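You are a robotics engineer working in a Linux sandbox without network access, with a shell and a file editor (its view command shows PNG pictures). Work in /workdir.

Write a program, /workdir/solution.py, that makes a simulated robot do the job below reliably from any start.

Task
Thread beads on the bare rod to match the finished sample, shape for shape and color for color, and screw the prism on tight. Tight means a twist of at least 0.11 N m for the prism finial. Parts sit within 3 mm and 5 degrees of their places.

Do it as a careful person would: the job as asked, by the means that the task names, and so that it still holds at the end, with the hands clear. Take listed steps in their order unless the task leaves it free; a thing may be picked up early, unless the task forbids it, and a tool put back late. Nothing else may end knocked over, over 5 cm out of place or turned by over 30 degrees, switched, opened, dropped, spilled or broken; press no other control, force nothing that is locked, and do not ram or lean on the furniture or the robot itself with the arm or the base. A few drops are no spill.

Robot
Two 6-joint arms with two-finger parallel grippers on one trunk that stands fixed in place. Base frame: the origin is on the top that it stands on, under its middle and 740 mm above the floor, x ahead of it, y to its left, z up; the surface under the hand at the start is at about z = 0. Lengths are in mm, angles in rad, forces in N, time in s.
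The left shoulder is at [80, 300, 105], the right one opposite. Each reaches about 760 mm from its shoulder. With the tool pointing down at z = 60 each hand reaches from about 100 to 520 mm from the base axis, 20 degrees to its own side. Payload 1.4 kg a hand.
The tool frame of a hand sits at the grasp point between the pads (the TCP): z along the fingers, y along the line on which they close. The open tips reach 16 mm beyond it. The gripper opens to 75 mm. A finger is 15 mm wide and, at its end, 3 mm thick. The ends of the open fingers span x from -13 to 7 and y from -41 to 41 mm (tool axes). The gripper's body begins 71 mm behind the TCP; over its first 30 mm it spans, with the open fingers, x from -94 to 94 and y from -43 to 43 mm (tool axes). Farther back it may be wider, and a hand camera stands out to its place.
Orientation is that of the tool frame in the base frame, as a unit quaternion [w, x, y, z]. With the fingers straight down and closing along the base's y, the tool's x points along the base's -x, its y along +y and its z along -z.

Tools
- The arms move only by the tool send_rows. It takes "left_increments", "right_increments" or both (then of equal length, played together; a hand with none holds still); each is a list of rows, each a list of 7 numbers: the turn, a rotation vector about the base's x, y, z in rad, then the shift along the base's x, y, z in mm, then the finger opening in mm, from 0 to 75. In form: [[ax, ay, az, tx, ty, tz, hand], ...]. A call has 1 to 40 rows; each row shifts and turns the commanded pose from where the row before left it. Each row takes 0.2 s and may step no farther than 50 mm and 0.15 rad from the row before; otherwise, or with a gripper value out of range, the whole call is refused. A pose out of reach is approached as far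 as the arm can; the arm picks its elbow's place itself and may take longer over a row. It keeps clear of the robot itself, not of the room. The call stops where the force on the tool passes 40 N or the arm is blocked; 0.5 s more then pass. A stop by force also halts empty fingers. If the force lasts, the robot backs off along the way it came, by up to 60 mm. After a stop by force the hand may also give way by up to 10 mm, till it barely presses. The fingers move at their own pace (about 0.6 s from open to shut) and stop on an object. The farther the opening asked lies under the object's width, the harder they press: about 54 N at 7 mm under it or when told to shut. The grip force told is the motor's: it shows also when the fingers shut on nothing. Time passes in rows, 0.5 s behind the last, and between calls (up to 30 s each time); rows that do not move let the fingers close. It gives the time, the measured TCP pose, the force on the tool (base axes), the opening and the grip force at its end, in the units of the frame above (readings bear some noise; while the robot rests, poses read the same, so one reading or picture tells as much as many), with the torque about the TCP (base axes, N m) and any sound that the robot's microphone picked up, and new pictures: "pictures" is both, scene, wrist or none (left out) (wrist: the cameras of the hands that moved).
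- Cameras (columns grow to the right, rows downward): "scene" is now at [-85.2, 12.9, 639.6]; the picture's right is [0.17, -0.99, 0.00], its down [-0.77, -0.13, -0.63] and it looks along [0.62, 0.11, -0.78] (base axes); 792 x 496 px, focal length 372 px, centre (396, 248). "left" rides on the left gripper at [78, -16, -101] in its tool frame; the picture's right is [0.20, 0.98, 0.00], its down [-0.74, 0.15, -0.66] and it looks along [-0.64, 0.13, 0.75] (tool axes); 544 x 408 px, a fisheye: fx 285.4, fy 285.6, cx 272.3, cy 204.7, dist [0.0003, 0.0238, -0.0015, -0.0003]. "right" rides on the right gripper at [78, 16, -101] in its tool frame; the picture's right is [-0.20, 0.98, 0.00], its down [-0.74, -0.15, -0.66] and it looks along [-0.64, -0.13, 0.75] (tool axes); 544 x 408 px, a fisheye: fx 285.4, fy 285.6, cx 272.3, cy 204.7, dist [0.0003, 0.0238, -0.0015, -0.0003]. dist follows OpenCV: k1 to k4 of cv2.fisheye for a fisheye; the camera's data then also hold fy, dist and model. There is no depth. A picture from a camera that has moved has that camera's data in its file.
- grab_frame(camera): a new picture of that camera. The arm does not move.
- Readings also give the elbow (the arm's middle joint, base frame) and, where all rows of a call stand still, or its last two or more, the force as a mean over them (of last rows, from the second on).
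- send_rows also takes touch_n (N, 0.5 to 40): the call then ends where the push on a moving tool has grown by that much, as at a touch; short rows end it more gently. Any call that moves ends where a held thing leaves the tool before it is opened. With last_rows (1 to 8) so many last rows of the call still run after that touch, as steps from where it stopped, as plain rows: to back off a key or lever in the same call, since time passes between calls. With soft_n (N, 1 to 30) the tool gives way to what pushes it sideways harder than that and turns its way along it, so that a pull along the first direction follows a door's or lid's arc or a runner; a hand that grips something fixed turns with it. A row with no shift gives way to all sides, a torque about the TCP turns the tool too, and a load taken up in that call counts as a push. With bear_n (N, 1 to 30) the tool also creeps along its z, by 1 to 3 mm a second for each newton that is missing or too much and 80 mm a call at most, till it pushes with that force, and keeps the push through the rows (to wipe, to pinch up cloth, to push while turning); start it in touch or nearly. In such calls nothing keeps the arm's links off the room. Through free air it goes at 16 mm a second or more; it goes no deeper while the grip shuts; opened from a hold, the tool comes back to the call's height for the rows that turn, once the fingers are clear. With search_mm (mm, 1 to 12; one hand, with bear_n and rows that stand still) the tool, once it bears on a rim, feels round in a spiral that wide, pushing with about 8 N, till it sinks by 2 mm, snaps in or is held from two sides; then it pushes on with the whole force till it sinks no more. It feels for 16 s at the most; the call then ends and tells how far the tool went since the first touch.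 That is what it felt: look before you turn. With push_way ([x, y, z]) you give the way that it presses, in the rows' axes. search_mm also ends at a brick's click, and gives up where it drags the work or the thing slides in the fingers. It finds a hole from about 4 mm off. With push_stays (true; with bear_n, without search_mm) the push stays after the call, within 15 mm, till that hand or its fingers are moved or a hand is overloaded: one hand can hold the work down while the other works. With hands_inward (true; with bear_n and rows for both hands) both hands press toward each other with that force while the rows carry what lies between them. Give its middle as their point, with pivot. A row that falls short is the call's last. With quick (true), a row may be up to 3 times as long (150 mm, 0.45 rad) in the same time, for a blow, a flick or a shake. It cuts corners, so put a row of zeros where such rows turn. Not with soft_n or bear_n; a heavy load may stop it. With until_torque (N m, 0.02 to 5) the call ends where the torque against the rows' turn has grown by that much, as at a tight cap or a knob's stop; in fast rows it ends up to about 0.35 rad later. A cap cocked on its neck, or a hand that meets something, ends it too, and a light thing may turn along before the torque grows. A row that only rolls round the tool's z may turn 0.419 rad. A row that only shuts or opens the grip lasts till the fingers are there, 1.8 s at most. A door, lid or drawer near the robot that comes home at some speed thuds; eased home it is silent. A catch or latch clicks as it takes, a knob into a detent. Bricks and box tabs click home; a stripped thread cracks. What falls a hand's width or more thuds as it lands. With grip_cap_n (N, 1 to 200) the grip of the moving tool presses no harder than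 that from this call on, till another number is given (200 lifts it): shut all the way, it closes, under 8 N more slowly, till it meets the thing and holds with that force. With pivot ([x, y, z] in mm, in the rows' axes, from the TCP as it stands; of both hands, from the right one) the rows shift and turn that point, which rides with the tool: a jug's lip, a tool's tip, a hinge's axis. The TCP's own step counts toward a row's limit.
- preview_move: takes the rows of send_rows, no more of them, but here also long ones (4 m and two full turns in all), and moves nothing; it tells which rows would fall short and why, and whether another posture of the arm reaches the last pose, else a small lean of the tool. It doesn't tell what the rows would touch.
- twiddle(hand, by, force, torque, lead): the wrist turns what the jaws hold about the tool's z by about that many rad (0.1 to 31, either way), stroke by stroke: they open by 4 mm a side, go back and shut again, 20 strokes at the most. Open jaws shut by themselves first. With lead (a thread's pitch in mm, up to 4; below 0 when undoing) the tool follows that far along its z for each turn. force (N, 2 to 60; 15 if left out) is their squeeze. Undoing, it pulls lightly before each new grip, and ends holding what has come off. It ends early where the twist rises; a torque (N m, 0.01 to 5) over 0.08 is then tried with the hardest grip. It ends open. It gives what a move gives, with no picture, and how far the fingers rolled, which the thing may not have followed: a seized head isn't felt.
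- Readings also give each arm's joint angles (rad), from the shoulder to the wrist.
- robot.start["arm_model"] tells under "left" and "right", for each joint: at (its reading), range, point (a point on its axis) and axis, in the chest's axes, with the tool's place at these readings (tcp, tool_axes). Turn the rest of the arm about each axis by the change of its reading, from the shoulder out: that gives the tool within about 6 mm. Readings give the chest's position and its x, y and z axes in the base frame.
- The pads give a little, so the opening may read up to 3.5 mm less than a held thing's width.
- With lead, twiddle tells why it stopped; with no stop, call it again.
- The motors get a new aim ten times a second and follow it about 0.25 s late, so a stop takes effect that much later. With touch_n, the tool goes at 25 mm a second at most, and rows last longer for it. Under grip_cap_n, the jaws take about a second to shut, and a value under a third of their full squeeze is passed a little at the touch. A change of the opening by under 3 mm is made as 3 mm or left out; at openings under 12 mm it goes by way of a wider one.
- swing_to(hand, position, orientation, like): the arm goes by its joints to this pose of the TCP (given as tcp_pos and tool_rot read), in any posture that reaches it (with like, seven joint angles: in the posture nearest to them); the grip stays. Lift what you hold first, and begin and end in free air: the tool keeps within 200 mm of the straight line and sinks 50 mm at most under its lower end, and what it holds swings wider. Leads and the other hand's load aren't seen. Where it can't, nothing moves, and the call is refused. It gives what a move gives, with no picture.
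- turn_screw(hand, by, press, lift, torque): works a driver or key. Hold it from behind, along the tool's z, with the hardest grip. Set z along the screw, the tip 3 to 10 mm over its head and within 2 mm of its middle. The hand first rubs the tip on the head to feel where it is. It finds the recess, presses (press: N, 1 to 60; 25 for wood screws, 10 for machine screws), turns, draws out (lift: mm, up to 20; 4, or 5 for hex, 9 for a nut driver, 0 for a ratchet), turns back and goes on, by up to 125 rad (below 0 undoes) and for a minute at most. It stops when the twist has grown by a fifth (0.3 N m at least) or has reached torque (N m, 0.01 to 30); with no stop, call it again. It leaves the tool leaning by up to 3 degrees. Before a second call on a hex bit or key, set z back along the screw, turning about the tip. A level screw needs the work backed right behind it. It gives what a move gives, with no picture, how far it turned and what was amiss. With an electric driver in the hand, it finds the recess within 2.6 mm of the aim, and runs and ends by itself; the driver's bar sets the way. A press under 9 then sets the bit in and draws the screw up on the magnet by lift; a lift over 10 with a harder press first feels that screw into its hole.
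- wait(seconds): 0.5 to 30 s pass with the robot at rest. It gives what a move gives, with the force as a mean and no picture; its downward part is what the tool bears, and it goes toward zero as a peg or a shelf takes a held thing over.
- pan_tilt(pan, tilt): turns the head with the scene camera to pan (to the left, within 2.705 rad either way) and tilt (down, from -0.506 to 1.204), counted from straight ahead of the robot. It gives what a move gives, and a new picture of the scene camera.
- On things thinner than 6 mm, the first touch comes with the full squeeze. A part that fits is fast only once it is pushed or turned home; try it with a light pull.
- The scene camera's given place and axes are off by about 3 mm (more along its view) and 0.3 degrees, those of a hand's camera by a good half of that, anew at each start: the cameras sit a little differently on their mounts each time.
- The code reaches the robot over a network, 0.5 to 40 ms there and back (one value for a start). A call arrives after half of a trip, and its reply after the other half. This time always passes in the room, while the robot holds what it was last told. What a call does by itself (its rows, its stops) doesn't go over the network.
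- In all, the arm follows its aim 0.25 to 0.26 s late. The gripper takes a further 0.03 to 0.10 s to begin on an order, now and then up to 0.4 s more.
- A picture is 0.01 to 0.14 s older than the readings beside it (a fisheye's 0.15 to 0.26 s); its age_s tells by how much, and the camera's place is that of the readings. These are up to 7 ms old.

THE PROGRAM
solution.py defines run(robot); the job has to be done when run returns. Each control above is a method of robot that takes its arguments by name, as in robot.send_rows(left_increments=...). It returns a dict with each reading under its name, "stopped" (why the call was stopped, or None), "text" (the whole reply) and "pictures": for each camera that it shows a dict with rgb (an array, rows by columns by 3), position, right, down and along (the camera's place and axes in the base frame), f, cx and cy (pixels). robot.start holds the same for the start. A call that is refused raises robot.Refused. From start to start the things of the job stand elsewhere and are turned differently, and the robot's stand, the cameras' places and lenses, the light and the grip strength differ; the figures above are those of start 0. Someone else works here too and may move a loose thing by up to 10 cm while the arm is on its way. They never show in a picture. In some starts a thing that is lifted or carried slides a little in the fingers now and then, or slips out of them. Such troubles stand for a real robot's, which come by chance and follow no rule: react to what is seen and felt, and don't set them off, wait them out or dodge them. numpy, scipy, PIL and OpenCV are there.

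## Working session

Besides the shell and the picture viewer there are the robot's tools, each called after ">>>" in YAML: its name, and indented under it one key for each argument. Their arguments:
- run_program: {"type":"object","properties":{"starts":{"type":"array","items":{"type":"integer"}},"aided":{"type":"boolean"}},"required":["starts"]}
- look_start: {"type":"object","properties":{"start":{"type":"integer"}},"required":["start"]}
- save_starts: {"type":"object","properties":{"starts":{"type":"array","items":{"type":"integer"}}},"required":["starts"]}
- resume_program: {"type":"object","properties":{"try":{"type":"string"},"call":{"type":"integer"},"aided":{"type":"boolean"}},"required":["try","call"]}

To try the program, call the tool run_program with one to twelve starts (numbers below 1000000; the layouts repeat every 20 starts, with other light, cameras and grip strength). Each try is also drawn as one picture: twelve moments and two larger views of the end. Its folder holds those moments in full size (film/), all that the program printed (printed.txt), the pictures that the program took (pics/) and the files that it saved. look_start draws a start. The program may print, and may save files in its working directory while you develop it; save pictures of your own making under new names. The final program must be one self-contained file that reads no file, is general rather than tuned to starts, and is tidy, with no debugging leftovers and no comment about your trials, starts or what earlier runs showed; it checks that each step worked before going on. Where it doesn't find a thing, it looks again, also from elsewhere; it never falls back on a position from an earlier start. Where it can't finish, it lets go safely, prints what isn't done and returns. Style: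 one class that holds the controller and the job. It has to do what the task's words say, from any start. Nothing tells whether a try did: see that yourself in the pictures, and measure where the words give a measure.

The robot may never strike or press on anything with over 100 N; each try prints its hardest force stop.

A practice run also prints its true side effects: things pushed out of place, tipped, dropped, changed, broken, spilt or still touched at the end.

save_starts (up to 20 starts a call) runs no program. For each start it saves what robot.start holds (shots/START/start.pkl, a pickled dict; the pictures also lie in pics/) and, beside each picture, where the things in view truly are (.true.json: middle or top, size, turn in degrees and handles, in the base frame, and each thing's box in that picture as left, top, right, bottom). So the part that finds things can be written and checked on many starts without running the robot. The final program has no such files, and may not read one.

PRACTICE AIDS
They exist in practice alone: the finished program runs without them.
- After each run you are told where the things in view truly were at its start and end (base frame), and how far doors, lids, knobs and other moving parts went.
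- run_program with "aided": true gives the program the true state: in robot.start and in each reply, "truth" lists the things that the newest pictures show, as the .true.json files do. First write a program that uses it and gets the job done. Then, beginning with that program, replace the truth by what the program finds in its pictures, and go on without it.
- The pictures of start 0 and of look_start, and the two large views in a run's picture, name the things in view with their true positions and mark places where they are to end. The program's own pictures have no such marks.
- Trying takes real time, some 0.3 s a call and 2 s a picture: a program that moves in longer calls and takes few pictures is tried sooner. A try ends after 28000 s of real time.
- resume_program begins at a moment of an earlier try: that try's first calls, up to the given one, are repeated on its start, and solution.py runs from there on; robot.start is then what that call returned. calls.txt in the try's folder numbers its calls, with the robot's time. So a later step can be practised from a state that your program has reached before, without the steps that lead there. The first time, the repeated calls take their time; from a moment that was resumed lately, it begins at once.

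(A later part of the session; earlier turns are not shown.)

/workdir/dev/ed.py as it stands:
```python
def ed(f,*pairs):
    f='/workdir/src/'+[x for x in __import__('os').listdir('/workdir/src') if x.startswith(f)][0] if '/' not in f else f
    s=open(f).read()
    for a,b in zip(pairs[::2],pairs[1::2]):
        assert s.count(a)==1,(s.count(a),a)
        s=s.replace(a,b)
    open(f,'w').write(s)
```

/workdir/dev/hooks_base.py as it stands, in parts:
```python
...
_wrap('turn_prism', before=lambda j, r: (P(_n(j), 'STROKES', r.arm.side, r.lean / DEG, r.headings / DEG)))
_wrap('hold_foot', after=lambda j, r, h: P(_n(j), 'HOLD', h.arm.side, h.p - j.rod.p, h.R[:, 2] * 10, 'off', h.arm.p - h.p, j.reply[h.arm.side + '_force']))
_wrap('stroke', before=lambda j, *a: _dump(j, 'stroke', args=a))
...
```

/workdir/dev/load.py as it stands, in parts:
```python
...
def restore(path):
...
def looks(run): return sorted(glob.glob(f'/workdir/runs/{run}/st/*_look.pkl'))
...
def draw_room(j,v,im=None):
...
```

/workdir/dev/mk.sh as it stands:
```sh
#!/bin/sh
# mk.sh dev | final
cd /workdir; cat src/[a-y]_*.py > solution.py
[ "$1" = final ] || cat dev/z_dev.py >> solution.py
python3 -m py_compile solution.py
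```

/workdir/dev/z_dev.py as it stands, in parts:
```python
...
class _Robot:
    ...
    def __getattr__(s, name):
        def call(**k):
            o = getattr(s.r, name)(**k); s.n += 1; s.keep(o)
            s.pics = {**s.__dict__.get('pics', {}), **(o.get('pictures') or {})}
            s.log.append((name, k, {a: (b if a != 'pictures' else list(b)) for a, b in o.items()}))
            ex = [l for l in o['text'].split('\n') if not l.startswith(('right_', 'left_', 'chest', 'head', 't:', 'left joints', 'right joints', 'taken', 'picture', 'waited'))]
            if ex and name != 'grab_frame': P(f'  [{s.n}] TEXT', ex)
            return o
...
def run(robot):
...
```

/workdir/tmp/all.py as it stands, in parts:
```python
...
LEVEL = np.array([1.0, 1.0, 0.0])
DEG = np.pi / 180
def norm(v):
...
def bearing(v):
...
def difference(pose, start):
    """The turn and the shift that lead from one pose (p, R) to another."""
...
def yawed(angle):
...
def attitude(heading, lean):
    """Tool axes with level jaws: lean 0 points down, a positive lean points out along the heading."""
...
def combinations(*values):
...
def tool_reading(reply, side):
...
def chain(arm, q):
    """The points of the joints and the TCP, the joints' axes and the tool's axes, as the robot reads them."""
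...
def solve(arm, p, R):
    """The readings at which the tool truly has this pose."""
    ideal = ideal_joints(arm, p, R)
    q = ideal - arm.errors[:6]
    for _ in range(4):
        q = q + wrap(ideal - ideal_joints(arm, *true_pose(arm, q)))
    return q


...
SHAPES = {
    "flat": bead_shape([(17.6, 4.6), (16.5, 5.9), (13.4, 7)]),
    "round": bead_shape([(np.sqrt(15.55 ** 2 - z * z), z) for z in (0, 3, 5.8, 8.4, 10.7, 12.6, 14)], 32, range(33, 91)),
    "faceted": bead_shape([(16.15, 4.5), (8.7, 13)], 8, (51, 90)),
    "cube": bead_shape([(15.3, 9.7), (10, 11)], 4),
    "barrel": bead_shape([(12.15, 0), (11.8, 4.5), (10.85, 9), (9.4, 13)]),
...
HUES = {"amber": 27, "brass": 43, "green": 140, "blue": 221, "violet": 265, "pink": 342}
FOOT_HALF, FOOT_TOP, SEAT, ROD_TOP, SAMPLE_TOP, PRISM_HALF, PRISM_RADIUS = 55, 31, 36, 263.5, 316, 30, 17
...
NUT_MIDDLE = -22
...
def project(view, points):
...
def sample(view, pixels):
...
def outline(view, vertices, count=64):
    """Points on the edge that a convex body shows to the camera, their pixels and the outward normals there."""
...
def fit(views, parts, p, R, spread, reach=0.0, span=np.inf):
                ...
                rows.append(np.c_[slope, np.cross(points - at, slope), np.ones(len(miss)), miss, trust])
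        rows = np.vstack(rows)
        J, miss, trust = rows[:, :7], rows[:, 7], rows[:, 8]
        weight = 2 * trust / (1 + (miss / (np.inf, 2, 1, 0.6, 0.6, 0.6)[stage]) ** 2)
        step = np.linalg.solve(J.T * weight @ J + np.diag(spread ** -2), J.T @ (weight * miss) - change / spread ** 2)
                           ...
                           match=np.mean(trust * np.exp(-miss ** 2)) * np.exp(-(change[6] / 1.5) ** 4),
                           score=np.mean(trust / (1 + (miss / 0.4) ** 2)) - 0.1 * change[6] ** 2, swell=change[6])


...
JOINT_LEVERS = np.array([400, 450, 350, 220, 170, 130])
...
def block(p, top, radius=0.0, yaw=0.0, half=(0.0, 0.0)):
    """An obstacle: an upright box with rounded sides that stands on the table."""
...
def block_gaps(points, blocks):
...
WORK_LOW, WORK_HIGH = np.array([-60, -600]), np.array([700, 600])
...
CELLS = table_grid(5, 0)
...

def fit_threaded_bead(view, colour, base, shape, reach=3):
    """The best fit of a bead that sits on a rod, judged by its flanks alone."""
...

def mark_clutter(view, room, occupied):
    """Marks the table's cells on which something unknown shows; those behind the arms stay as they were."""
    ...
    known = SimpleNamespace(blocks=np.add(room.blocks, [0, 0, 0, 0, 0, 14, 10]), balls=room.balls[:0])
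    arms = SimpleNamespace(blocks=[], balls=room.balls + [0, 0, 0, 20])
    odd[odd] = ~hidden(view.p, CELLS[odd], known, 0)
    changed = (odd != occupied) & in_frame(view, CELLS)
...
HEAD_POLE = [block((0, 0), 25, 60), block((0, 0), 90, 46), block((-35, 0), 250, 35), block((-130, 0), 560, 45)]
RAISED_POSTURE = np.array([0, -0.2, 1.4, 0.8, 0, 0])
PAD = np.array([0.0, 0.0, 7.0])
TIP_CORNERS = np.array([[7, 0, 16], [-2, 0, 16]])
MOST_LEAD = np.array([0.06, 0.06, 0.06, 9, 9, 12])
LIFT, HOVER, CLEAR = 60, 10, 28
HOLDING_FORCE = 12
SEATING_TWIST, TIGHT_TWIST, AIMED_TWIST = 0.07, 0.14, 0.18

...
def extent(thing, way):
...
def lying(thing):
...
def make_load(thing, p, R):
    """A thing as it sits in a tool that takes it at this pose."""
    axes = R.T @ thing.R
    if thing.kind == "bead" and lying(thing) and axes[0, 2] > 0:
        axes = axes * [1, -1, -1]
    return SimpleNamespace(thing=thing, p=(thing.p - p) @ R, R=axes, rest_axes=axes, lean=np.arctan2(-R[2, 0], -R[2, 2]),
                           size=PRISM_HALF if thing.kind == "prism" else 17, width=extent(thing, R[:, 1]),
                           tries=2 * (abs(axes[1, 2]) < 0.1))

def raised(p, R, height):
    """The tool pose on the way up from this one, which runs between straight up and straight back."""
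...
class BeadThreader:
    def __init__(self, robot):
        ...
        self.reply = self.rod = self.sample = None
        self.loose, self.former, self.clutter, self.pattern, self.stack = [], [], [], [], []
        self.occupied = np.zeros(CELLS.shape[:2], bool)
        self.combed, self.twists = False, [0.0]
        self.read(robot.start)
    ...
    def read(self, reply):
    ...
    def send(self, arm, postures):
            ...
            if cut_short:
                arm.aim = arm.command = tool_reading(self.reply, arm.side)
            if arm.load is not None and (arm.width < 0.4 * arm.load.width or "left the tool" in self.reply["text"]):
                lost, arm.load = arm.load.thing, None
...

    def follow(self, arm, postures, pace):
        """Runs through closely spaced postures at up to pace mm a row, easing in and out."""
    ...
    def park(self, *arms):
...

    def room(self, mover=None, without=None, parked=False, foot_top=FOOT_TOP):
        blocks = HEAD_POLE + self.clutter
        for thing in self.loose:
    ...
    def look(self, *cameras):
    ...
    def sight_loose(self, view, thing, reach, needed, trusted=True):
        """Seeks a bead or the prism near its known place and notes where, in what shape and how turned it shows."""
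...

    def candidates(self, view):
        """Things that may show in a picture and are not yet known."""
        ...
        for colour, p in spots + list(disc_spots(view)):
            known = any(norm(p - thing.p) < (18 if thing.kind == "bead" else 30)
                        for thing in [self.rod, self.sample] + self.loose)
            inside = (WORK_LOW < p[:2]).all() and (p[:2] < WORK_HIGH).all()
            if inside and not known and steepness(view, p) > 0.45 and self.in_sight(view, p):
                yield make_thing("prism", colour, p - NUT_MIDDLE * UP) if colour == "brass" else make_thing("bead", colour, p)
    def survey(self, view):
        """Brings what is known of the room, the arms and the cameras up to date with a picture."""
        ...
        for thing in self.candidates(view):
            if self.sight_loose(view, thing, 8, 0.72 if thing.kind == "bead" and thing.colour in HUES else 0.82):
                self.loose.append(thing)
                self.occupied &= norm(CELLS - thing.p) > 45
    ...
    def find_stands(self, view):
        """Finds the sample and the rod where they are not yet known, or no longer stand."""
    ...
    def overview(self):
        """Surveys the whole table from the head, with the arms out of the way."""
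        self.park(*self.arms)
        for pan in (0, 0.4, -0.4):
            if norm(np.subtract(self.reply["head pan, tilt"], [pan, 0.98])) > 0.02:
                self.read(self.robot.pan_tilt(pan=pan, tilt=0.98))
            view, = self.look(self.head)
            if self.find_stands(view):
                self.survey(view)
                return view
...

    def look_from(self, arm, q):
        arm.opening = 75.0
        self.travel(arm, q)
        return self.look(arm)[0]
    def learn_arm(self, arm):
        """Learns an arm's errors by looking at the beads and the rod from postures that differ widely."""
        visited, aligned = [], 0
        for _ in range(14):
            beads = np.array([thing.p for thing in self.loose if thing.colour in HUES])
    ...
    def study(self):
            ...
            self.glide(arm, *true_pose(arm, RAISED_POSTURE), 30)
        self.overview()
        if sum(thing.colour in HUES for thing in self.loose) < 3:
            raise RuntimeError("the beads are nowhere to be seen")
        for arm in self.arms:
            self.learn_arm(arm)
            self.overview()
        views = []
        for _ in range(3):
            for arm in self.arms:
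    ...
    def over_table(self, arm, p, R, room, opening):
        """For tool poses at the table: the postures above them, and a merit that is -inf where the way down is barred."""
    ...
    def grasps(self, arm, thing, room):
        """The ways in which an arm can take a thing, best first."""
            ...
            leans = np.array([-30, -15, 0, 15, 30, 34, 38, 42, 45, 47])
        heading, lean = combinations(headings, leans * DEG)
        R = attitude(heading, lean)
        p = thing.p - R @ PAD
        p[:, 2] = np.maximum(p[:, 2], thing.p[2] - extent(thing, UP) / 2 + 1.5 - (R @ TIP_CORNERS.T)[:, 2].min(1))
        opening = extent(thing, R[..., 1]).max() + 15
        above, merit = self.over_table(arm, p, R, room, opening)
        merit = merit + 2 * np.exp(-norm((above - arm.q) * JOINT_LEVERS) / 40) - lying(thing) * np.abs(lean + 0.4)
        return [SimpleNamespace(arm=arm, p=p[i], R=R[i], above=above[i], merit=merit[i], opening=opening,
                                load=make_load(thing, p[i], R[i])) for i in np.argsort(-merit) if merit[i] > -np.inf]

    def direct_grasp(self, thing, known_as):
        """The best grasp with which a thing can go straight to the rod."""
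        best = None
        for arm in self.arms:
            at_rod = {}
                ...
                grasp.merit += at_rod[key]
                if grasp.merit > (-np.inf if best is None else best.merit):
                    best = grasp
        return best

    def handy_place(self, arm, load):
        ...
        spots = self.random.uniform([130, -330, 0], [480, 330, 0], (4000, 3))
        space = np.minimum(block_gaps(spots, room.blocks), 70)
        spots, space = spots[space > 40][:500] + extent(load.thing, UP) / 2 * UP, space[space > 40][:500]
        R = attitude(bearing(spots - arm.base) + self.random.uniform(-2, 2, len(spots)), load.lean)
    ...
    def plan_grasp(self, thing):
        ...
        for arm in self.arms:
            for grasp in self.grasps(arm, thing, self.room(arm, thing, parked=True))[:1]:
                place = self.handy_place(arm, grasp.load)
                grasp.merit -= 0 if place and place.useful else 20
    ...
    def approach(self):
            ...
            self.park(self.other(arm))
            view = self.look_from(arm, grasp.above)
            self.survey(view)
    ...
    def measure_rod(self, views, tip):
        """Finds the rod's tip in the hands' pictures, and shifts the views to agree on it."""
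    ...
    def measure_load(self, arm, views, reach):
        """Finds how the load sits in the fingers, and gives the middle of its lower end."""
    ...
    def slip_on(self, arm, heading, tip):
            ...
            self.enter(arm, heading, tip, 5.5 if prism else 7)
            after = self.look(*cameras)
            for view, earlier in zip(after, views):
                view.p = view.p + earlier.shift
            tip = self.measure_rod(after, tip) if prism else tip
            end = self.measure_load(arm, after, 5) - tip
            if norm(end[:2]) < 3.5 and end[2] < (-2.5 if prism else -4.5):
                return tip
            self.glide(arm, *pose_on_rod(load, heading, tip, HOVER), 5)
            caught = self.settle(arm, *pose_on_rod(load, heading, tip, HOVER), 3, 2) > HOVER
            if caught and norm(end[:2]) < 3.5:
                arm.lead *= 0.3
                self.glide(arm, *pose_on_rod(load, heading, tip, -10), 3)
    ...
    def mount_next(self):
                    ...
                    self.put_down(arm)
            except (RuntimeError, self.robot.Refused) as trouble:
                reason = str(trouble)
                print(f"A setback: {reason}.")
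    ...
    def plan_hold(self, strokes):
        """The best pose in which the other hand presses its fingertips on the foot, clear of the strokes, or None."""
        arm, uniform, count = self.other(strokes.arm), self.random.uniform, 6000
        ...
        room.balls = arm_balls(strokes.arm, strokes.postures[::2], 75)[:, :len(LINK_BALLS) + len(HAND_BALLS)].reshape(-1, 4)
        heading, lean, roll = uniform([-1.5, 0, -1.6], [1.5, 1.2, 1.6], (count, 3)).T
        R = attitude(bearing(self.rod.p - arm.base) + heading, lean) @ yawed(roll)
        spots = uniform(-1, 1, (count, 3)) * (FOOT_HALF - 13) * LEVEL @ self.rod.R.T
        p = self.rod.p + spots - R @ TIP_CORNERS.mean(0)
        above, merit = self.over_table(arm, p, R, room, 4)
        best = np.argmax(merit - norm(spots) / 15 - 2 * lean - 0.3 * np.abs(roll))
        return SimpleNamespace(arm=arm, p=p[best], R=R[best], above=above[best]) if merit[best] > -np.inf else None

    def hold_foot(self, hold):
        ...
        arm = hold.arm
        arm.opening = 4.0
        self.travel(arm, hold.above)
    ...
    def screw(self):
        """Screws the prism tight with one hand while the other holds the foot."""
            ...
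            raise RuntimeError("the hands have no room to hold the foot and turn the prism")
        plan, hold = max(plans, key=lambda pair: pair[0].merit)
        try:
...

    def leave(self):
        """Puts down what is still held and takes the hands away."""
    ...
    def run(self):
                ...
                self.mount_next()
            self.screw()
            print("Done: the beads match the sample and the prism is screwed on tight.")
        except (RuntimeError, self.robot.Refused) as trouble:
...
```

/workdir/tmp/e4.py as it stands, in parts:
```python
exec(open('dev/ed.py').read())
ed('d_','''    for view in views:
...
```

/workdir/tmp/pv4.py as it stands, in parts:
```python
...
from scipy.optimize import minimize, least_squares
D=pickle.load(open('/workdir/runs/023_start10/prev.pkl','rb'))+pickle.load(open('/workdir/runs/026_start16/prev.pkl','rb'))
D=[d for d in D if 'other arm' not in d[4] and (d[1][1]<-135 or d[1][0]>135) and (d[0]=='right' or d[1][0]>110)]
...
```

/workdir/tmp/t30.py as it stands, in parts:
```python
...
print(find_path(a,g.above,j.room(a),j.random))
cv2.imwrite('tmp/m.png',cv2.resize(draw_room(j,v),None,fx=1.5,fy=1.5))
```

```bash
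cd /workdir && cp -r src tmp/src_bak2 && python3 - <<'E'
exec(open('dev/ed.py').read())
ed('b_',', swell=change[6])',')')
ed('d_','''def mark_clutter(view, room, occupied):''','''def find_wall(view):
    """How far ahead the table meets the wall."""
    x, y = np.meshgrid(np.arange(500, 900, 2.0), np.arange(-600, 600, 4.0), indexing="ij")
    light = np.log(5 + sample(view, project(view, np.stack([x, y, 0 * x], -1)))[..., 0])
    steps = np.abs(np.median(light[6:] - light[:-6], axis=1))
    return x[np.argmax(np.minimum(steps, 0.13)) + 5, 0]


def mark_clutter(view, room, occupied):''',
'''    arms = SimpleNamespace(blocks=[], balls=room.balls + [0, 0, 0, 20])
''','''    arms = SimpleNamespace(blocks=[], balls=room.balls + np.outer(room.balls[:, 2] / 20, [0, 0, 0, 1]))
''',
'''def fit_threaded_bead(''','''def convincing(view, colour, shape, found):
    """Whether a fit is close enough for a new thing, given the depth of colour and the darkness inside it."""
    if shape == "prism":
        return found.match > 0.45
    edge = outline(view, found.p + SHAPES[shape].vertices @ found.R.T)[1]
    rings = sample(view, edge.mean(0) + np.multiply.outer([0.35, 0.55, 0.75, 1.6], edge - edge.mean(0)))
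    inside = rings[:3] / (1 + np.median(rings[3, :, 0]))
    depth = np.percentile(norm(inside[..., 1:]), 75)
    if colour == "black":
        return depth < 0.2 and found.match > 0.15 + np.median(inside[..., 0])
    if colour == "white":
        return depth < 0.2 and found.match > 0.77
    return colour != "amber" or depth > 0.26


def fit_threaded_bead(''')
ed('f_','''RAISED_POSTURE =''','''UNSEEN_SIDES = [block((300, y + 200 * np.sign(y)), 280, 0, 0, (900, 200)) for y in (WORK_LOW[1], WORK_HIGH[1])]
RAISED_POSTURE =''',
'0.07, 0.14, 0.18','0.07, 0.15, 0.22',
'''    axes = R.T @ thing.R
''','''    axes, by_nut = R.T @ thing.R, thing.kind == "prism" and (p + R @ PAD - thing.p) @ thing.R[:, 2] < NUT_MIDDLE / 2
''',
'''size=PRISM_HALF if thing.kind == "prism" else 17, width=extent(thing, R[:, 1]),
                           tries=2 * (abs(axes[1, 2]) < 0.1))''','''size=PRISM_HALF if thing.kind == "prism" else 17, width=22 if by_nut else extent(thing, R[:, 1]),
                           tries=0 if by_nut or abs(axes[1, 2]) > 0.1 else 2)''',
'''        self.loose, self.former, self.clutter, self.pattern, self.stack = [], [], [], [], []
        self.occupied = np.zeros(CELLS.shape[:2], bool)
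''','''        self.loose, self.former, self.walls, self.clutter, self.pattern, self.stack = [], [], [], [], [], []
        self.occupied = (CELLS[..., 0] > 72) & (self.from_body(CELLS) > 120)
        self.troubles = RuntimeError, robot.Refused
''',
'''    def follow(self, arm, postures, pace):''','''    def rebase(self, arm):
        """Counts the rows from where the hand stands, as the robot does after a call that it has cut short."""
        arm.aim = arm.command = tool_reading(self.reply, arm.side)

    def follow(self, arm, postures, pace):''',
'''                arm.aim = arm.command = tool_reading(self.reply, arm.side)
            if arm.load''','''                self.rebase(arm)
            if arm.load''',
'''        for _ in range(4):
            if norm((goal - arm.q) * JOINT_LEVERS) < 25:''','''        for _ in range(5):
            if (np.abs(difference(arm.command, tool_reading(self.reply, arm.side))) > 0.8 * MOST_LEAD).any():
                self.rebase(arm)
            if norm((goal - arm.q) * JOINT_LEVERS) < 25:''',
'''    def room(self, mover''','''    def from_body(self, p):
        """How far a place is from the nearest of the robot's three feet."""
        return np.min([norm((p - foot) * LEVEL) for foot in (0, *(arm.base for arm in self.arms))], axis=0)

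    def room(self, mover''',
'blocks = HEAD_POLE + self.clutter','blocks = HEAD_POLE + UNSEEN_SIDES + self.walls + self.clutter',
'''    def candidates(self, view):''','''    def taken(self, p):
        return any(norm(p - thing.p) < (18 if thing.kind == "bead" else 30) for thing in [self.rod, self.sample] + self.loose)

    def candidates(self, view):''',
'''            known = any(norm(p - thing.p) < (18 if thing.kind == "bead" else 30)
                        for thing in [self.rod, self.sample] + self.loose)
''','',
'if inside and not known and','if inside and not self.taken(p) and',
'''            if self.sight_loose(view, thing, 8, 0.72 if thing.kind == "bead" and thing.colour in HUES else 0.82):
''','''            if (self.sight_loose(view, thing, 8, 0.7) and not self.taken(thing.p)
                    and convincing(view, thing.colour, thing.shape, thing.fits[view.key][1][thing.shape])):
''',
'''            if self.find_stands(view):
''','''            if pan == 0:
                self.walls = [block((find_wall(view) + 165, 0), 2000, 0, 0, (200, 2000))]
            if self.find_stands(view):
''',
'''    def look_from(self, arm, q):
        arm.opening = 75.0
''','''    def look_from(self, arm, q, opening=75):
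        arm.opening = float(opening)
''',
'''            self.learn_arm(arm)
            self.overview()
        views = []
''','''            self.persist(3, self.learn_arm, arm)
            self.persist(3, self.overview)
        self.persist(3, self.read_sample)

    def read_sample(self):
        views = []
''',
'''        self.overview()
        if sum(thing''','''        self.persist(3, self.overview)
        if sum(thing''',
'''        visited, aligned = [], 0
''','''        self.park(*self.arms)
        visited, aligned = [], 0
''')
ed('g_','''        heading, lean = combinations(headings, leans * DEG)
        R = attitude(heading, lean)
        p = thing.p - R @ PAD
''','''        heading, lean, offset = combinations(headings, leans * DEG, [0, NUT_MIDDLE - 2] if thing.kind == "prism" else [0])
        R = attitude(heading, lean)
        p = thing.p + np.outer(offset, thing.R[:, 2]) - R @ PAD
''',
'''        merit = merit + 2 * np.exp(-norm((above - arm.q) * JOINT_LEVERS) / 40) - lying(thing) * np.abs(lean + 0.4)
''','''        merit += 2 * np.exp(-norm((above - arm.q) * JOINT_LEVERS) / 40) - lying(thing) * np.abs(lean + 0.4) + offset / 6
''',
'''    def direct_grasp(self, thing, known_as):
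        """The best grasp with which a thing can go straight to the rod."""
        best = None
''','''    def permitted(self, grasp):
        """Whether the robot, which keeps clear of itself, would take the hand all the way down to a grasp."""
        if self.from_body(grasp.p) > BODY_ZONE:
            return True
        arm = grasp.arm
        for q in solve(arm, *raised(grasp.p, grasp.R, [0, LIFT / 2, LIFT])):
            points, _, axes = chain(arm, np.linspace(arm.q, q, 5)[1:])
            poses = [arm.command, *zip(points[:, 6], axes)]
            rows = [np.r_[difference(b, a), min(75, grasp.opening + 6)].tolist() for a, b in zip(poses, poses[1:])]
            if "last pose" in self.robot.preview_move(**{arm.side + "_increments": rows})["text"]:
                return False
        return True

    def direct_grasp(self, thing, known_as):
        """The best grasp with which a thing can go straight to the rod, or None."""
        options = []
''',
'''                if grasp.merit > (-np.inf if best is None else best.merit):
                    best = grasp
        return best
''','''                if grasp.merit > -np.inf:
                    options.append(grasp)
        return next(filter(self.permitted, sorted(options, key=lambda grasp: -grasp.merit)), None)
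''',
'''        space = np.minimum(block_gaps(spots, room.blocks), 70)
''','''        space = np.minimum(block_gaps(spots, room.blocks), 70) * (self.from_body(spots) > BODY_ZONE)
''',
'''            for grasp in self.grasps(arm, thing, self.room(arm, thing, parked=True))[:1]:
''','''            grasp = next(filter(self.permitted, self.grasps(arm, thing, self.room(arm, thing, parked=True))), None)
            if grasp:
''',
'view = self.look_from(arm, grasp.above)','view = self.look_from(arm, grasp.above, grasp.opening)',
'''            after = self.look(*cameras)
            for view, earlier in zip(after, views):
                view.p = view.p + earlier.shift
            tip = self.measure_rod(after, tip) if prism else tip
            end = self.measure_load(arm, after, 5) - tip
            if norm(end[:2]) < 3.5 and end[2] < (-2.5 if prism else -4.5):
                return tip
''','''            after = self.look(*cameras)
            for view, earlier in zip(after, views):
                view.p = view.p + earlier.shift
            try:
                tip = self.measure_rod(after, tip) if prism else tip
                end = self.measure_load(arm, after, 5) - tip
            except RuntimeError:
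                end = np.zeros(3)
            if norm(end[:2]) < 3.5 and end[2] < (-2.5 if prism else -4.5):
                return tip
''',
'''            except (RuntimeError, self.robot.Refused) as trouble:
                reason = str(trouble)''','''            except self.troubles as trouble:
                reason = str(trouble)''',
'''presses its fingertips on the foot''','''presses both fingertips on the foot''',
'''        heading, lean, roll = uniform([-1.5, 0, -1.6], [1.5, 1.2, 1.6], (count, 3)).T
        R = attitude(bearing(self.rod.p - arm.base) + heading, lean) @ yawed(roll)
        spots = uniform(-1, 1, (count, 3)) * (FOOT_HALF - 13) * LEVEL @ self.rod.R.T
        p = self.rod.p + spots - R @ TIP_CORNERS.mean(0)
        above, merit = self.over_table(arm, p, R, room, 4)
        best = np.argmax(merit - norm(spots) / 15 - 2 * lean - 0.3 * np.abs(roll))
        return SimpleNamespace(arm=arm, p=p[best], R=R[best], above=above[best]) if merit[best] > -np.inf else None
''','''        for opening in (60, 44, 28, 4):
            lean = uniform(0, 1.05, count)
            R = attitude(bearing(self.rod.p - arm.base) + self.random.normal(0, 0.9, count), lean)
            leeway = FOOT_HALF - 10 - np.abs(R[..., 1] @ self.rod.R) * opening / 2
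            spots = np.sin(uniform(-np.pi, np.pi, (count, 3))) * leeway * LEVEL @ self.rod.R.T
            p = self.rod.p + spots - R @ TIP_CORNERS[0]
            above, merit = self.over_table(arm, p, R, room, opening)
            best = np.argmax(merit - norm(spots) / 15 - 2 * lean)
            if merit[best] > -np.inf:
                return SimpleNamespace(arm=arm, p=p[best], R=R[best], above=above[best], opening=opening)
        return None
''',
'arm.opening = 4.0','arm.opening = float(hold.opening)',
'''        self.overview()
        plans = [(plan,''','''        self.overview()
        self.stack[-1].p[:2] = self.rod.p[:2]
        plans = [(plan,''',
'key=lambda pair: pair[0].merit)','key=lambda pair: pair[0].merit + pair[1].opening / 10)',
'''    def leave(self):''','''    def persist(self, attempts, step, *arguments):
        """Takes a step again after a setback, so many times in all."""
        for _ in range(attempts - 1):
            try:
                return step(*arguments)
            except self.troubles as trouble:
                print(f"A setback: {trouble}.")
        return step(*arguments)

    def leave(self):''',
'''            except (RuntimeError, self.robot.Refused) as trouble:
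                print(f"The {arm''','''            except self.troubles as trouble:
                print(f"The {arm''',
'''            self.screw()
''','''            self.persist(4, self.screw)
''',
'''        except (RuntimeError, self.robot.Refused) as trouble:
            missing''','''        except self.troubles as trouble:
            missing''')
ed('f_','LIFT, HOVER, CLEAR = 60, 10, 28','LIFT, HOVER, CLEAR = 60, 10, 28\nBODY_ZONE = 200')
E
cat tmp/plan2.py; cat tmp/plan.py
```

```text
exec(open('dev/fake.py').read())
for s in (map(int,sys.argv[1:]) if sys.argv[1:] else range(20)):
    f=Fake(s); j=BeadThreader(f); t0=time.time(); v,=j.look(j.head); j.find_stands(v); j.survey(v); out=[]
    for a in j.arms:
        for lean,kind in((42,'bead'),(70,'prism'),(95,'prism')):
            th=make_thing(kind,'blue',np.zeros(3)); th.shape='round'; R=attitude(0,lean*DEG); load=make_load(th,-R@PAD,R)
            h,m=j.rod_heading(a,load); o=j.other(a); o.q=o.parked
            if m==-np.inf: out.append(a.side[0]+'-'); continue
            a.q=solve(a,*pose_on_rod(load,h,j.rod_tip(),HOVER)); a.load=load; a.width=30; tip=j.rod_tip()
            q,eyes=j.vantages(o,tip,(170,400),(2,18),25,j.rod); a.load=None
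            if len(q):
                along=unit((eyes-tip)*LEVEL)@unit((eye_pose(a,a.q)[0]-tip)*LEVEL); i=np.argmin(norm(eyes-tip)+300*(along-.15)**2)
                out.append(f'{a.side[0]}{len(q)}:{norm(eyes[i]-tip):.0f}/{np.arccos(along[i])/DEG:.0f}')
            else: out.append(a.side[0]+'NONE')
    j.stack=[SimpleNamespace(kind='bead',shape='cube')]*10+[make_thing('prism','brass',j.rod.p*LEVEL+286*UP)]; j.loose=[t for t in j.loose if (t.colour,t.shape) in(('green','round'),('amber','barrel'))]
    for a in j.arms:
        p=j.plan_strokes(a); h=p and j.plan_hold(p)
        out.append(f'| {a.side[0]} '+(f'{np.ptp(p.headings)/DEG:.0f}' if p else '-')+(f' r{norm((h.p+h.R@TIP_CORNERS[0]-j.rod.p)):.0f} l{np.arccos(-h.R[2,2])/DEG:.0f} g{clearance(h.arm,solve(h.arm,h.p,h.R),j.room(h.arm,parked=True,foot_top=11),0,True):.0f} roll{np.arcsin(h.R[2,1])/DEG:.0f}' if h else ' NOHOLD'))
    print(s,j.rod.p[:2].round(),' '.join(out))
exec(open('dev/fake.py').read())
for s in (map(int,sys.argv[1:]) if sys.argv[1:] else range(20)):
    f=Fake(s); j=BeadThreader(f); t0=time.time(); v,=j.look(j.head); j.find_stands(v); j.survey(v)
    for t in truth_of(s):
        if 'bead' in t['name'] or 'prism' in t['name']:
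            c=np.array(t['centre']); j.loose=[x for x in j.loose if norm(x.p-c)>25]
            if 'prism' in t['name']: th=make_thing('prism','brass',c,yawed(t['yaw']*DEG+np.pi)@pitched(np.pi/2))
            else: th=make_thing('bead',COL[t['name'].split()[1]],c,yawed(t['yaw']*DEG)); th.shape=t['name'].split()[0]
            j.loose.append(th); j.occupied&=norm(CELLS-th.p)>45
    j.clutter=clutter_blocks(j.occupied)
    out=[]
    for th in j.loose:
        try:
            g=j.plan_grasp(th); d=j.direct_grasp(th,th) if not g.load.tries else None
            out.append(f"{th.shape[:2] if th.kind=='bead' else 'PR'}:{g.arm.side[0]}{g.load.lean/DEG:.0f}{'' if g.load.tries else '*'}/{g.merit:.0f}"+(f"({d.merit:.0f})" if d else ''))
        except RuntimeError as e: out.append('NONE '+name_of(th)+str(th.p))
    j.stack=[make_thing('prism','brass',j.rod.p*LEVEL+286*UP)]; a,l,h=j.plan_strokes()
    print(s,round(time.time()-t0),' '.join(out),'|',a.side[0],round(l/DEG),round(np.ptp(h)/DEG))
```

```bash
cd /workdir && cat >> dev/fake.py <<'E'
    def preview_move(s,**k): return dict(text='')
E
python3 - <<'E'
exec(open('dev/ed.py').read())
ed('/workdir/tmp/plan2.py',"v,=j.look(j.head);","v,=j.look(j.head); j.occupied[:]=0; w=find_wall(v); j.walls=[block((w+165,0),2000,0,0,(200,2000))];","roll{np.arcsin(h.R[2,1])/DEG:.0f}","o{h.opening}","print(s,","print(s,w,")
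exec(open('dev/fake.py').read())
j,(v,)=restore(looks('026_start16')[0]); j.walls=[]; j.occupied=(CELLS[...,0]>72)&(j.from_body(CELLS)>120); j.survey(v); print(len(j.clutter),find_wall(v))
im=draw_room(j,v); o=cv2.resize(np.uint8(j.occupied[::-1,::-1])*255,(783,496),interpolation=0)
cv2.imwrite('tmp/m.png',np.hstack([im,np.dstack([o]*3)]))
E
python3 tmp/plan2.py
```

```text
0 694.0 [256.  45.] l200:221/84 l214:220/83 l175:206/87 r66:224/88 r79:205/86 r76:208/81 | l 100 r30 l53 g8 o60 | r 110 r38 l46 g7 o60
1 696.0 [318.   8.] l203:211/84 l212:209/86 l214:212/80 r189:221/84 r179:210/90 r207:212/82 | l 110 r31 l53 g8 o60 | r 110 r23 l55 g3 o60
2 746.0 [346. -15.] l201:211/78 l206:209/80 l207:214/85 r241:221/78 r237:210/84 r272:208/86 | l 110 r24 l56 g3 o60 | r 110 r32 l49 g5 o60
3 758.0 [153. -72.] l24:199/135 l21:212/151 l18:184/152 r169:222/99 r190:210/126 r- | l 100 r29 l55 g9 o60 | r 80 r25 l52 g2 o60
4 744.0 [ 288. -181.] l- l33:181/101 l25:212/98 r326:208/92 r224:215/94 r369:203/89 | l 100 r27 l53 g5 o60 | r 80 r30 l51 g5 o60
5 664.0 [ 389. -171.] l- l73:221/87 l97:204/84 r305:216/80 r282:212/84 r281:210/87 | l 100 r57 l51 g4 o4 | r 100 r28 l52 g4 o60
6 752.0 [271.  47.] l215:221/80 l229:207/90 l197:206/88 r84:224/84 r89:210/79 r83:204/86 | l 100 r30 l53 g8 o60 | r 110 r28 l53 g6 o60
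7 704.0 [361.  74.] l314:211/74 l324:207/82 l325:214/81 r- r168:206/94 r143:203/90 | l 110 r29 l54 g9 o60 | r 100 r35 l52 g11 o60
8 758.0 [379.  61.] l309:219/80 l322:207/80 l321:206/89 r- r191:206/91 r185:216/84 | l 110 r36 l48 g6 o60 | r 100 r29 l53 g7 o60
9 706.0 [335.  23.] l241:211/80 l247:209/82 l254:212/76 r186:221/80 r177:210/86 r201:208/89 | l 110 r33 l50 g6 o60 | r 110 r26 l51 g1 o60
10 712.0 [331. 379.] l69:258/52 l61:238/54 l71:263/70 r- r- r- | l 100 r49 l58 g10 o28 | r - NOHOLD
11 734.0 [299.  42.] l238:211/88 l241:209/90 l250:198/89 r122:221/88 r120:211/79 r117:212/86 | l 100 r25 l55 g5 o60 | r 110 r28 l52 g5 o60
12 642.0 [ 215. -107.] l25:199/127 l21:212/128 l21:214/118 r248:210/90 r257:220/80 r- | l 110 r32 l53 g9 o60 | r 80 r27 l55 g6 o60
13 742.0 [345.   3.] l228:211/78 l227:209/81 l232:214/86 r219:221/78 r218:210/84 r239:208/87 | l 110 r27 l53 g4 o60 | r 110 r24 l55 g4 o60
14 714.0 [312.  75.] l286:211/83 l306:209/86 l281:206/87 r93:224/87 r84:210/89 r87:212/82 | l 100 r32 l53 g10 o60 | r 100 r31 l52 g7 o60
15 758.0 [340.   8.] l230:211/79 l227:209/82 l236:212/75 r211:221/79 r207:210/85 r227:208/88 | l 110 r27 l53 g5 o60 | r 110 r28 l53 g7 o60
16 756.0 [315. -32.] l133:211/84 l153:209/87 l155:212/80 r236:221/84 r242:210/90 r270:212/83 | l 110 r31 l53 g8 o60 | r 100 r22 l55 g1 o60
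17 744.0 [465. -28.] l- l275:207/92 l298:204/80 r- r288:216/76 r292:208/81 | l 100 r35 l49 g7 o60 | r 100 r25 l54 g3 o60
18 750.0 [286.   7.] l155:200/96 l191:207/87 l185:198/92 r165:224/81 r153:211/83 r166:204/83 | l 100 r33 l50 g7 o60 | r 110 r35 l48 g6 o60
19 754.0 [311. -19.] l147:211/85 l172:209/88 l168:205/83 r217:221/85 r219:213/73 r241:212/84 | l 110 r18 l54 g-2 o60 | r 110 r29 l55 g8 o60Traceback (most recent call last):
  File "<stdin>", line 4, in <module>
  File "/workdir/tmp/all.py", line 1104, in survey
    self.sight_stand(view, stand)
    ~~~~~~~~~~~~~~~~^^^^^^^^^^^^^
  File "/workdir/tmp/all.py", line 1073, in sight_stand
    foot = fit([view], [(FOOT_FACE, "white")], stand.p, stand.R, [3, 3, 3, 0, 0, 0.1], 6)
                                               ^^^^^^^
AttributeError: 'NoneType' object has no attribute 'p'
```

View /workdir/tmp/m.png

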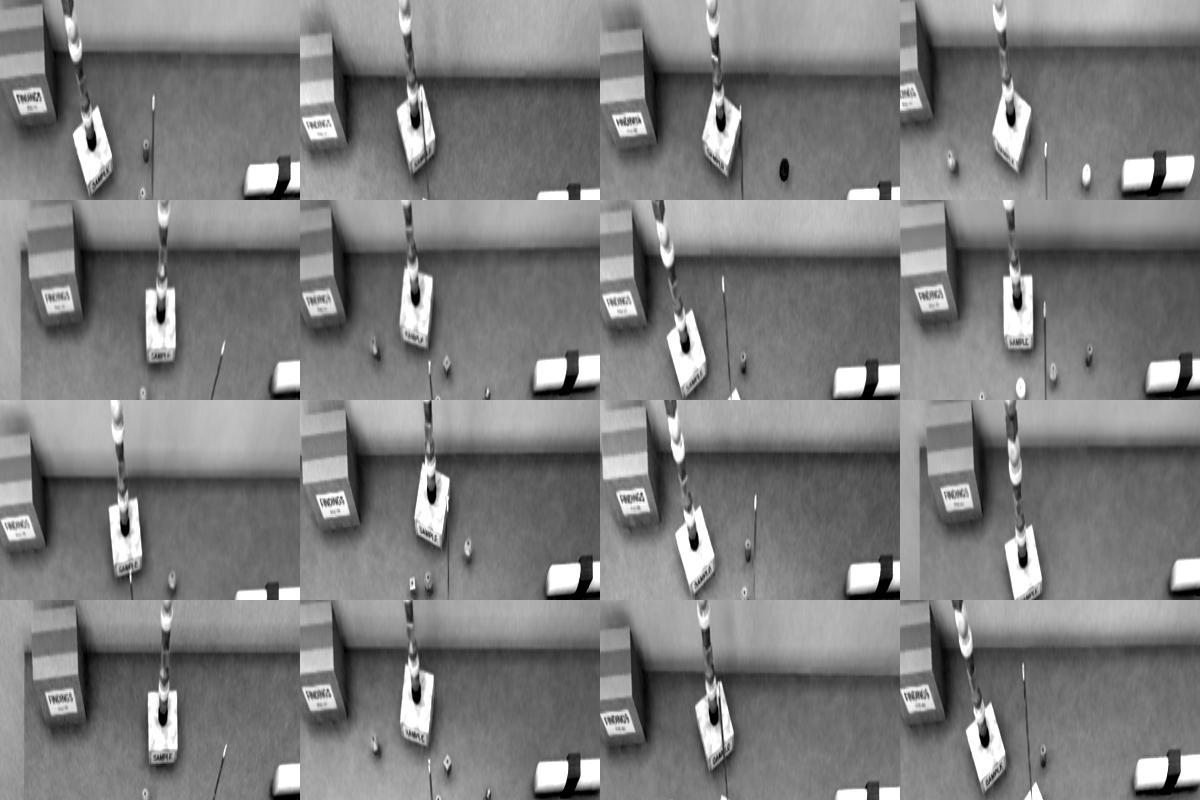

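```bash
cd /workdir && sed -i 's/foot_top=11),0,True)/foot_top=11),h.opening,True)/' tmp/plan2.py && python3 tmp/plan2.py 0 1 3 5 10 12 19 | sed 's/\].*| l/| l/' ; python3 - <<'E'
exec(open('dev/fake.py').read())
j,(v,)=restore(looks('026_start16')[0]); j.walls=[]; j.occupied=(CELLS[...,0]>72)&(j.from_body(CELLS)>120); j.find_stands(v); j.survey(v); print(len(j.clutter),find_wall(v))
im=draw_room(j,v); o=cv2.resize(np.uint8(j.occupied[::-1,::-1])*255,(783,496),interpolation=0)
cv2.imwrite('tmp/m.png',np.hstack([im,np.dstack([o]*3)]))
E
```

```text
0 694.0 [256.  45.| l 100 r30 l53 g21 o60 | r 110 r38 l46 g17 o60
1 696.0 [318.   8.| l 110 r31 l53 g20 o60 | r 110 r23 l55 g17 o60
3 758.0 [153. -72.| l 100 r29 l55 g18 o60 | r 80 r25 l52 g16 o60
5 664.0 [ 389. -171.| l 100 r57 l51 g4 o4 | r 100 r28 l52 g18 o60
10 712.0 [331. 379.| l 100 r49 l58 g10 o28 | r - NOHOLD
12 642.0 [ 215. -107.| l 110 r32 l53 g21 o60 | r 80 r27 l55 g19 o60
19 754.0 [311. -19.| l 110 r18 l54 g13 o60 | r 110 r29 l55 g18 o60
58 754.0
```

View /workdir/tmp/m.png

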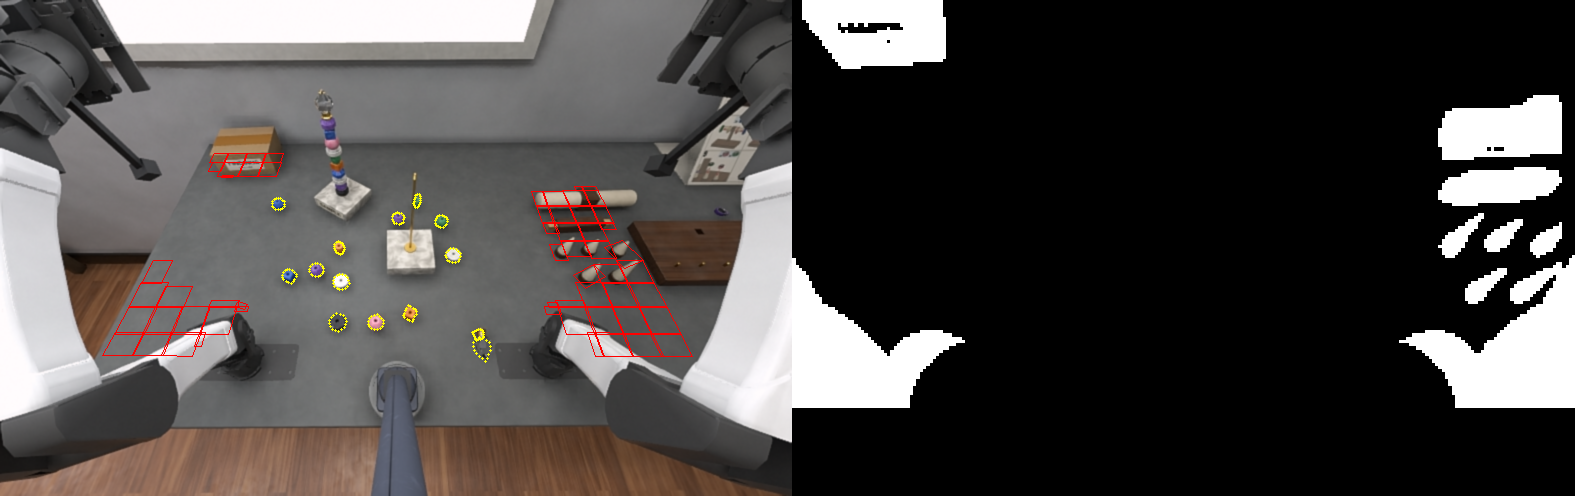

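```bash
cd /workdir && python3 - <<'E'
exec(open('dev/ed.py').read())
ed('f_','self.from_body(CELLS) > 120','self.from_body(CELLS) > 150')
E
cat > dev/hooks.py <<'E'
exec(open('/workdir/dev/hooks_base.py').read())
def main(r): BeadThreader(r).run()
E
python3 - <<'E'
exec(open('/workdir/dev/ed.py').read())
ed('/workdir/dev/z_dev.py',"if ex and name != 'grab_frame'","if ex and name not in ('grab_frame', 'preview_move')")
ed('/workdir/dev/hooks_base.py',"h.arm.side, h.p - j.rod.p,","h.arm.side, h.opening, h.p - j.rod.p,")
E
sh dev/mk.sh dev
```

```text
(no output)
```

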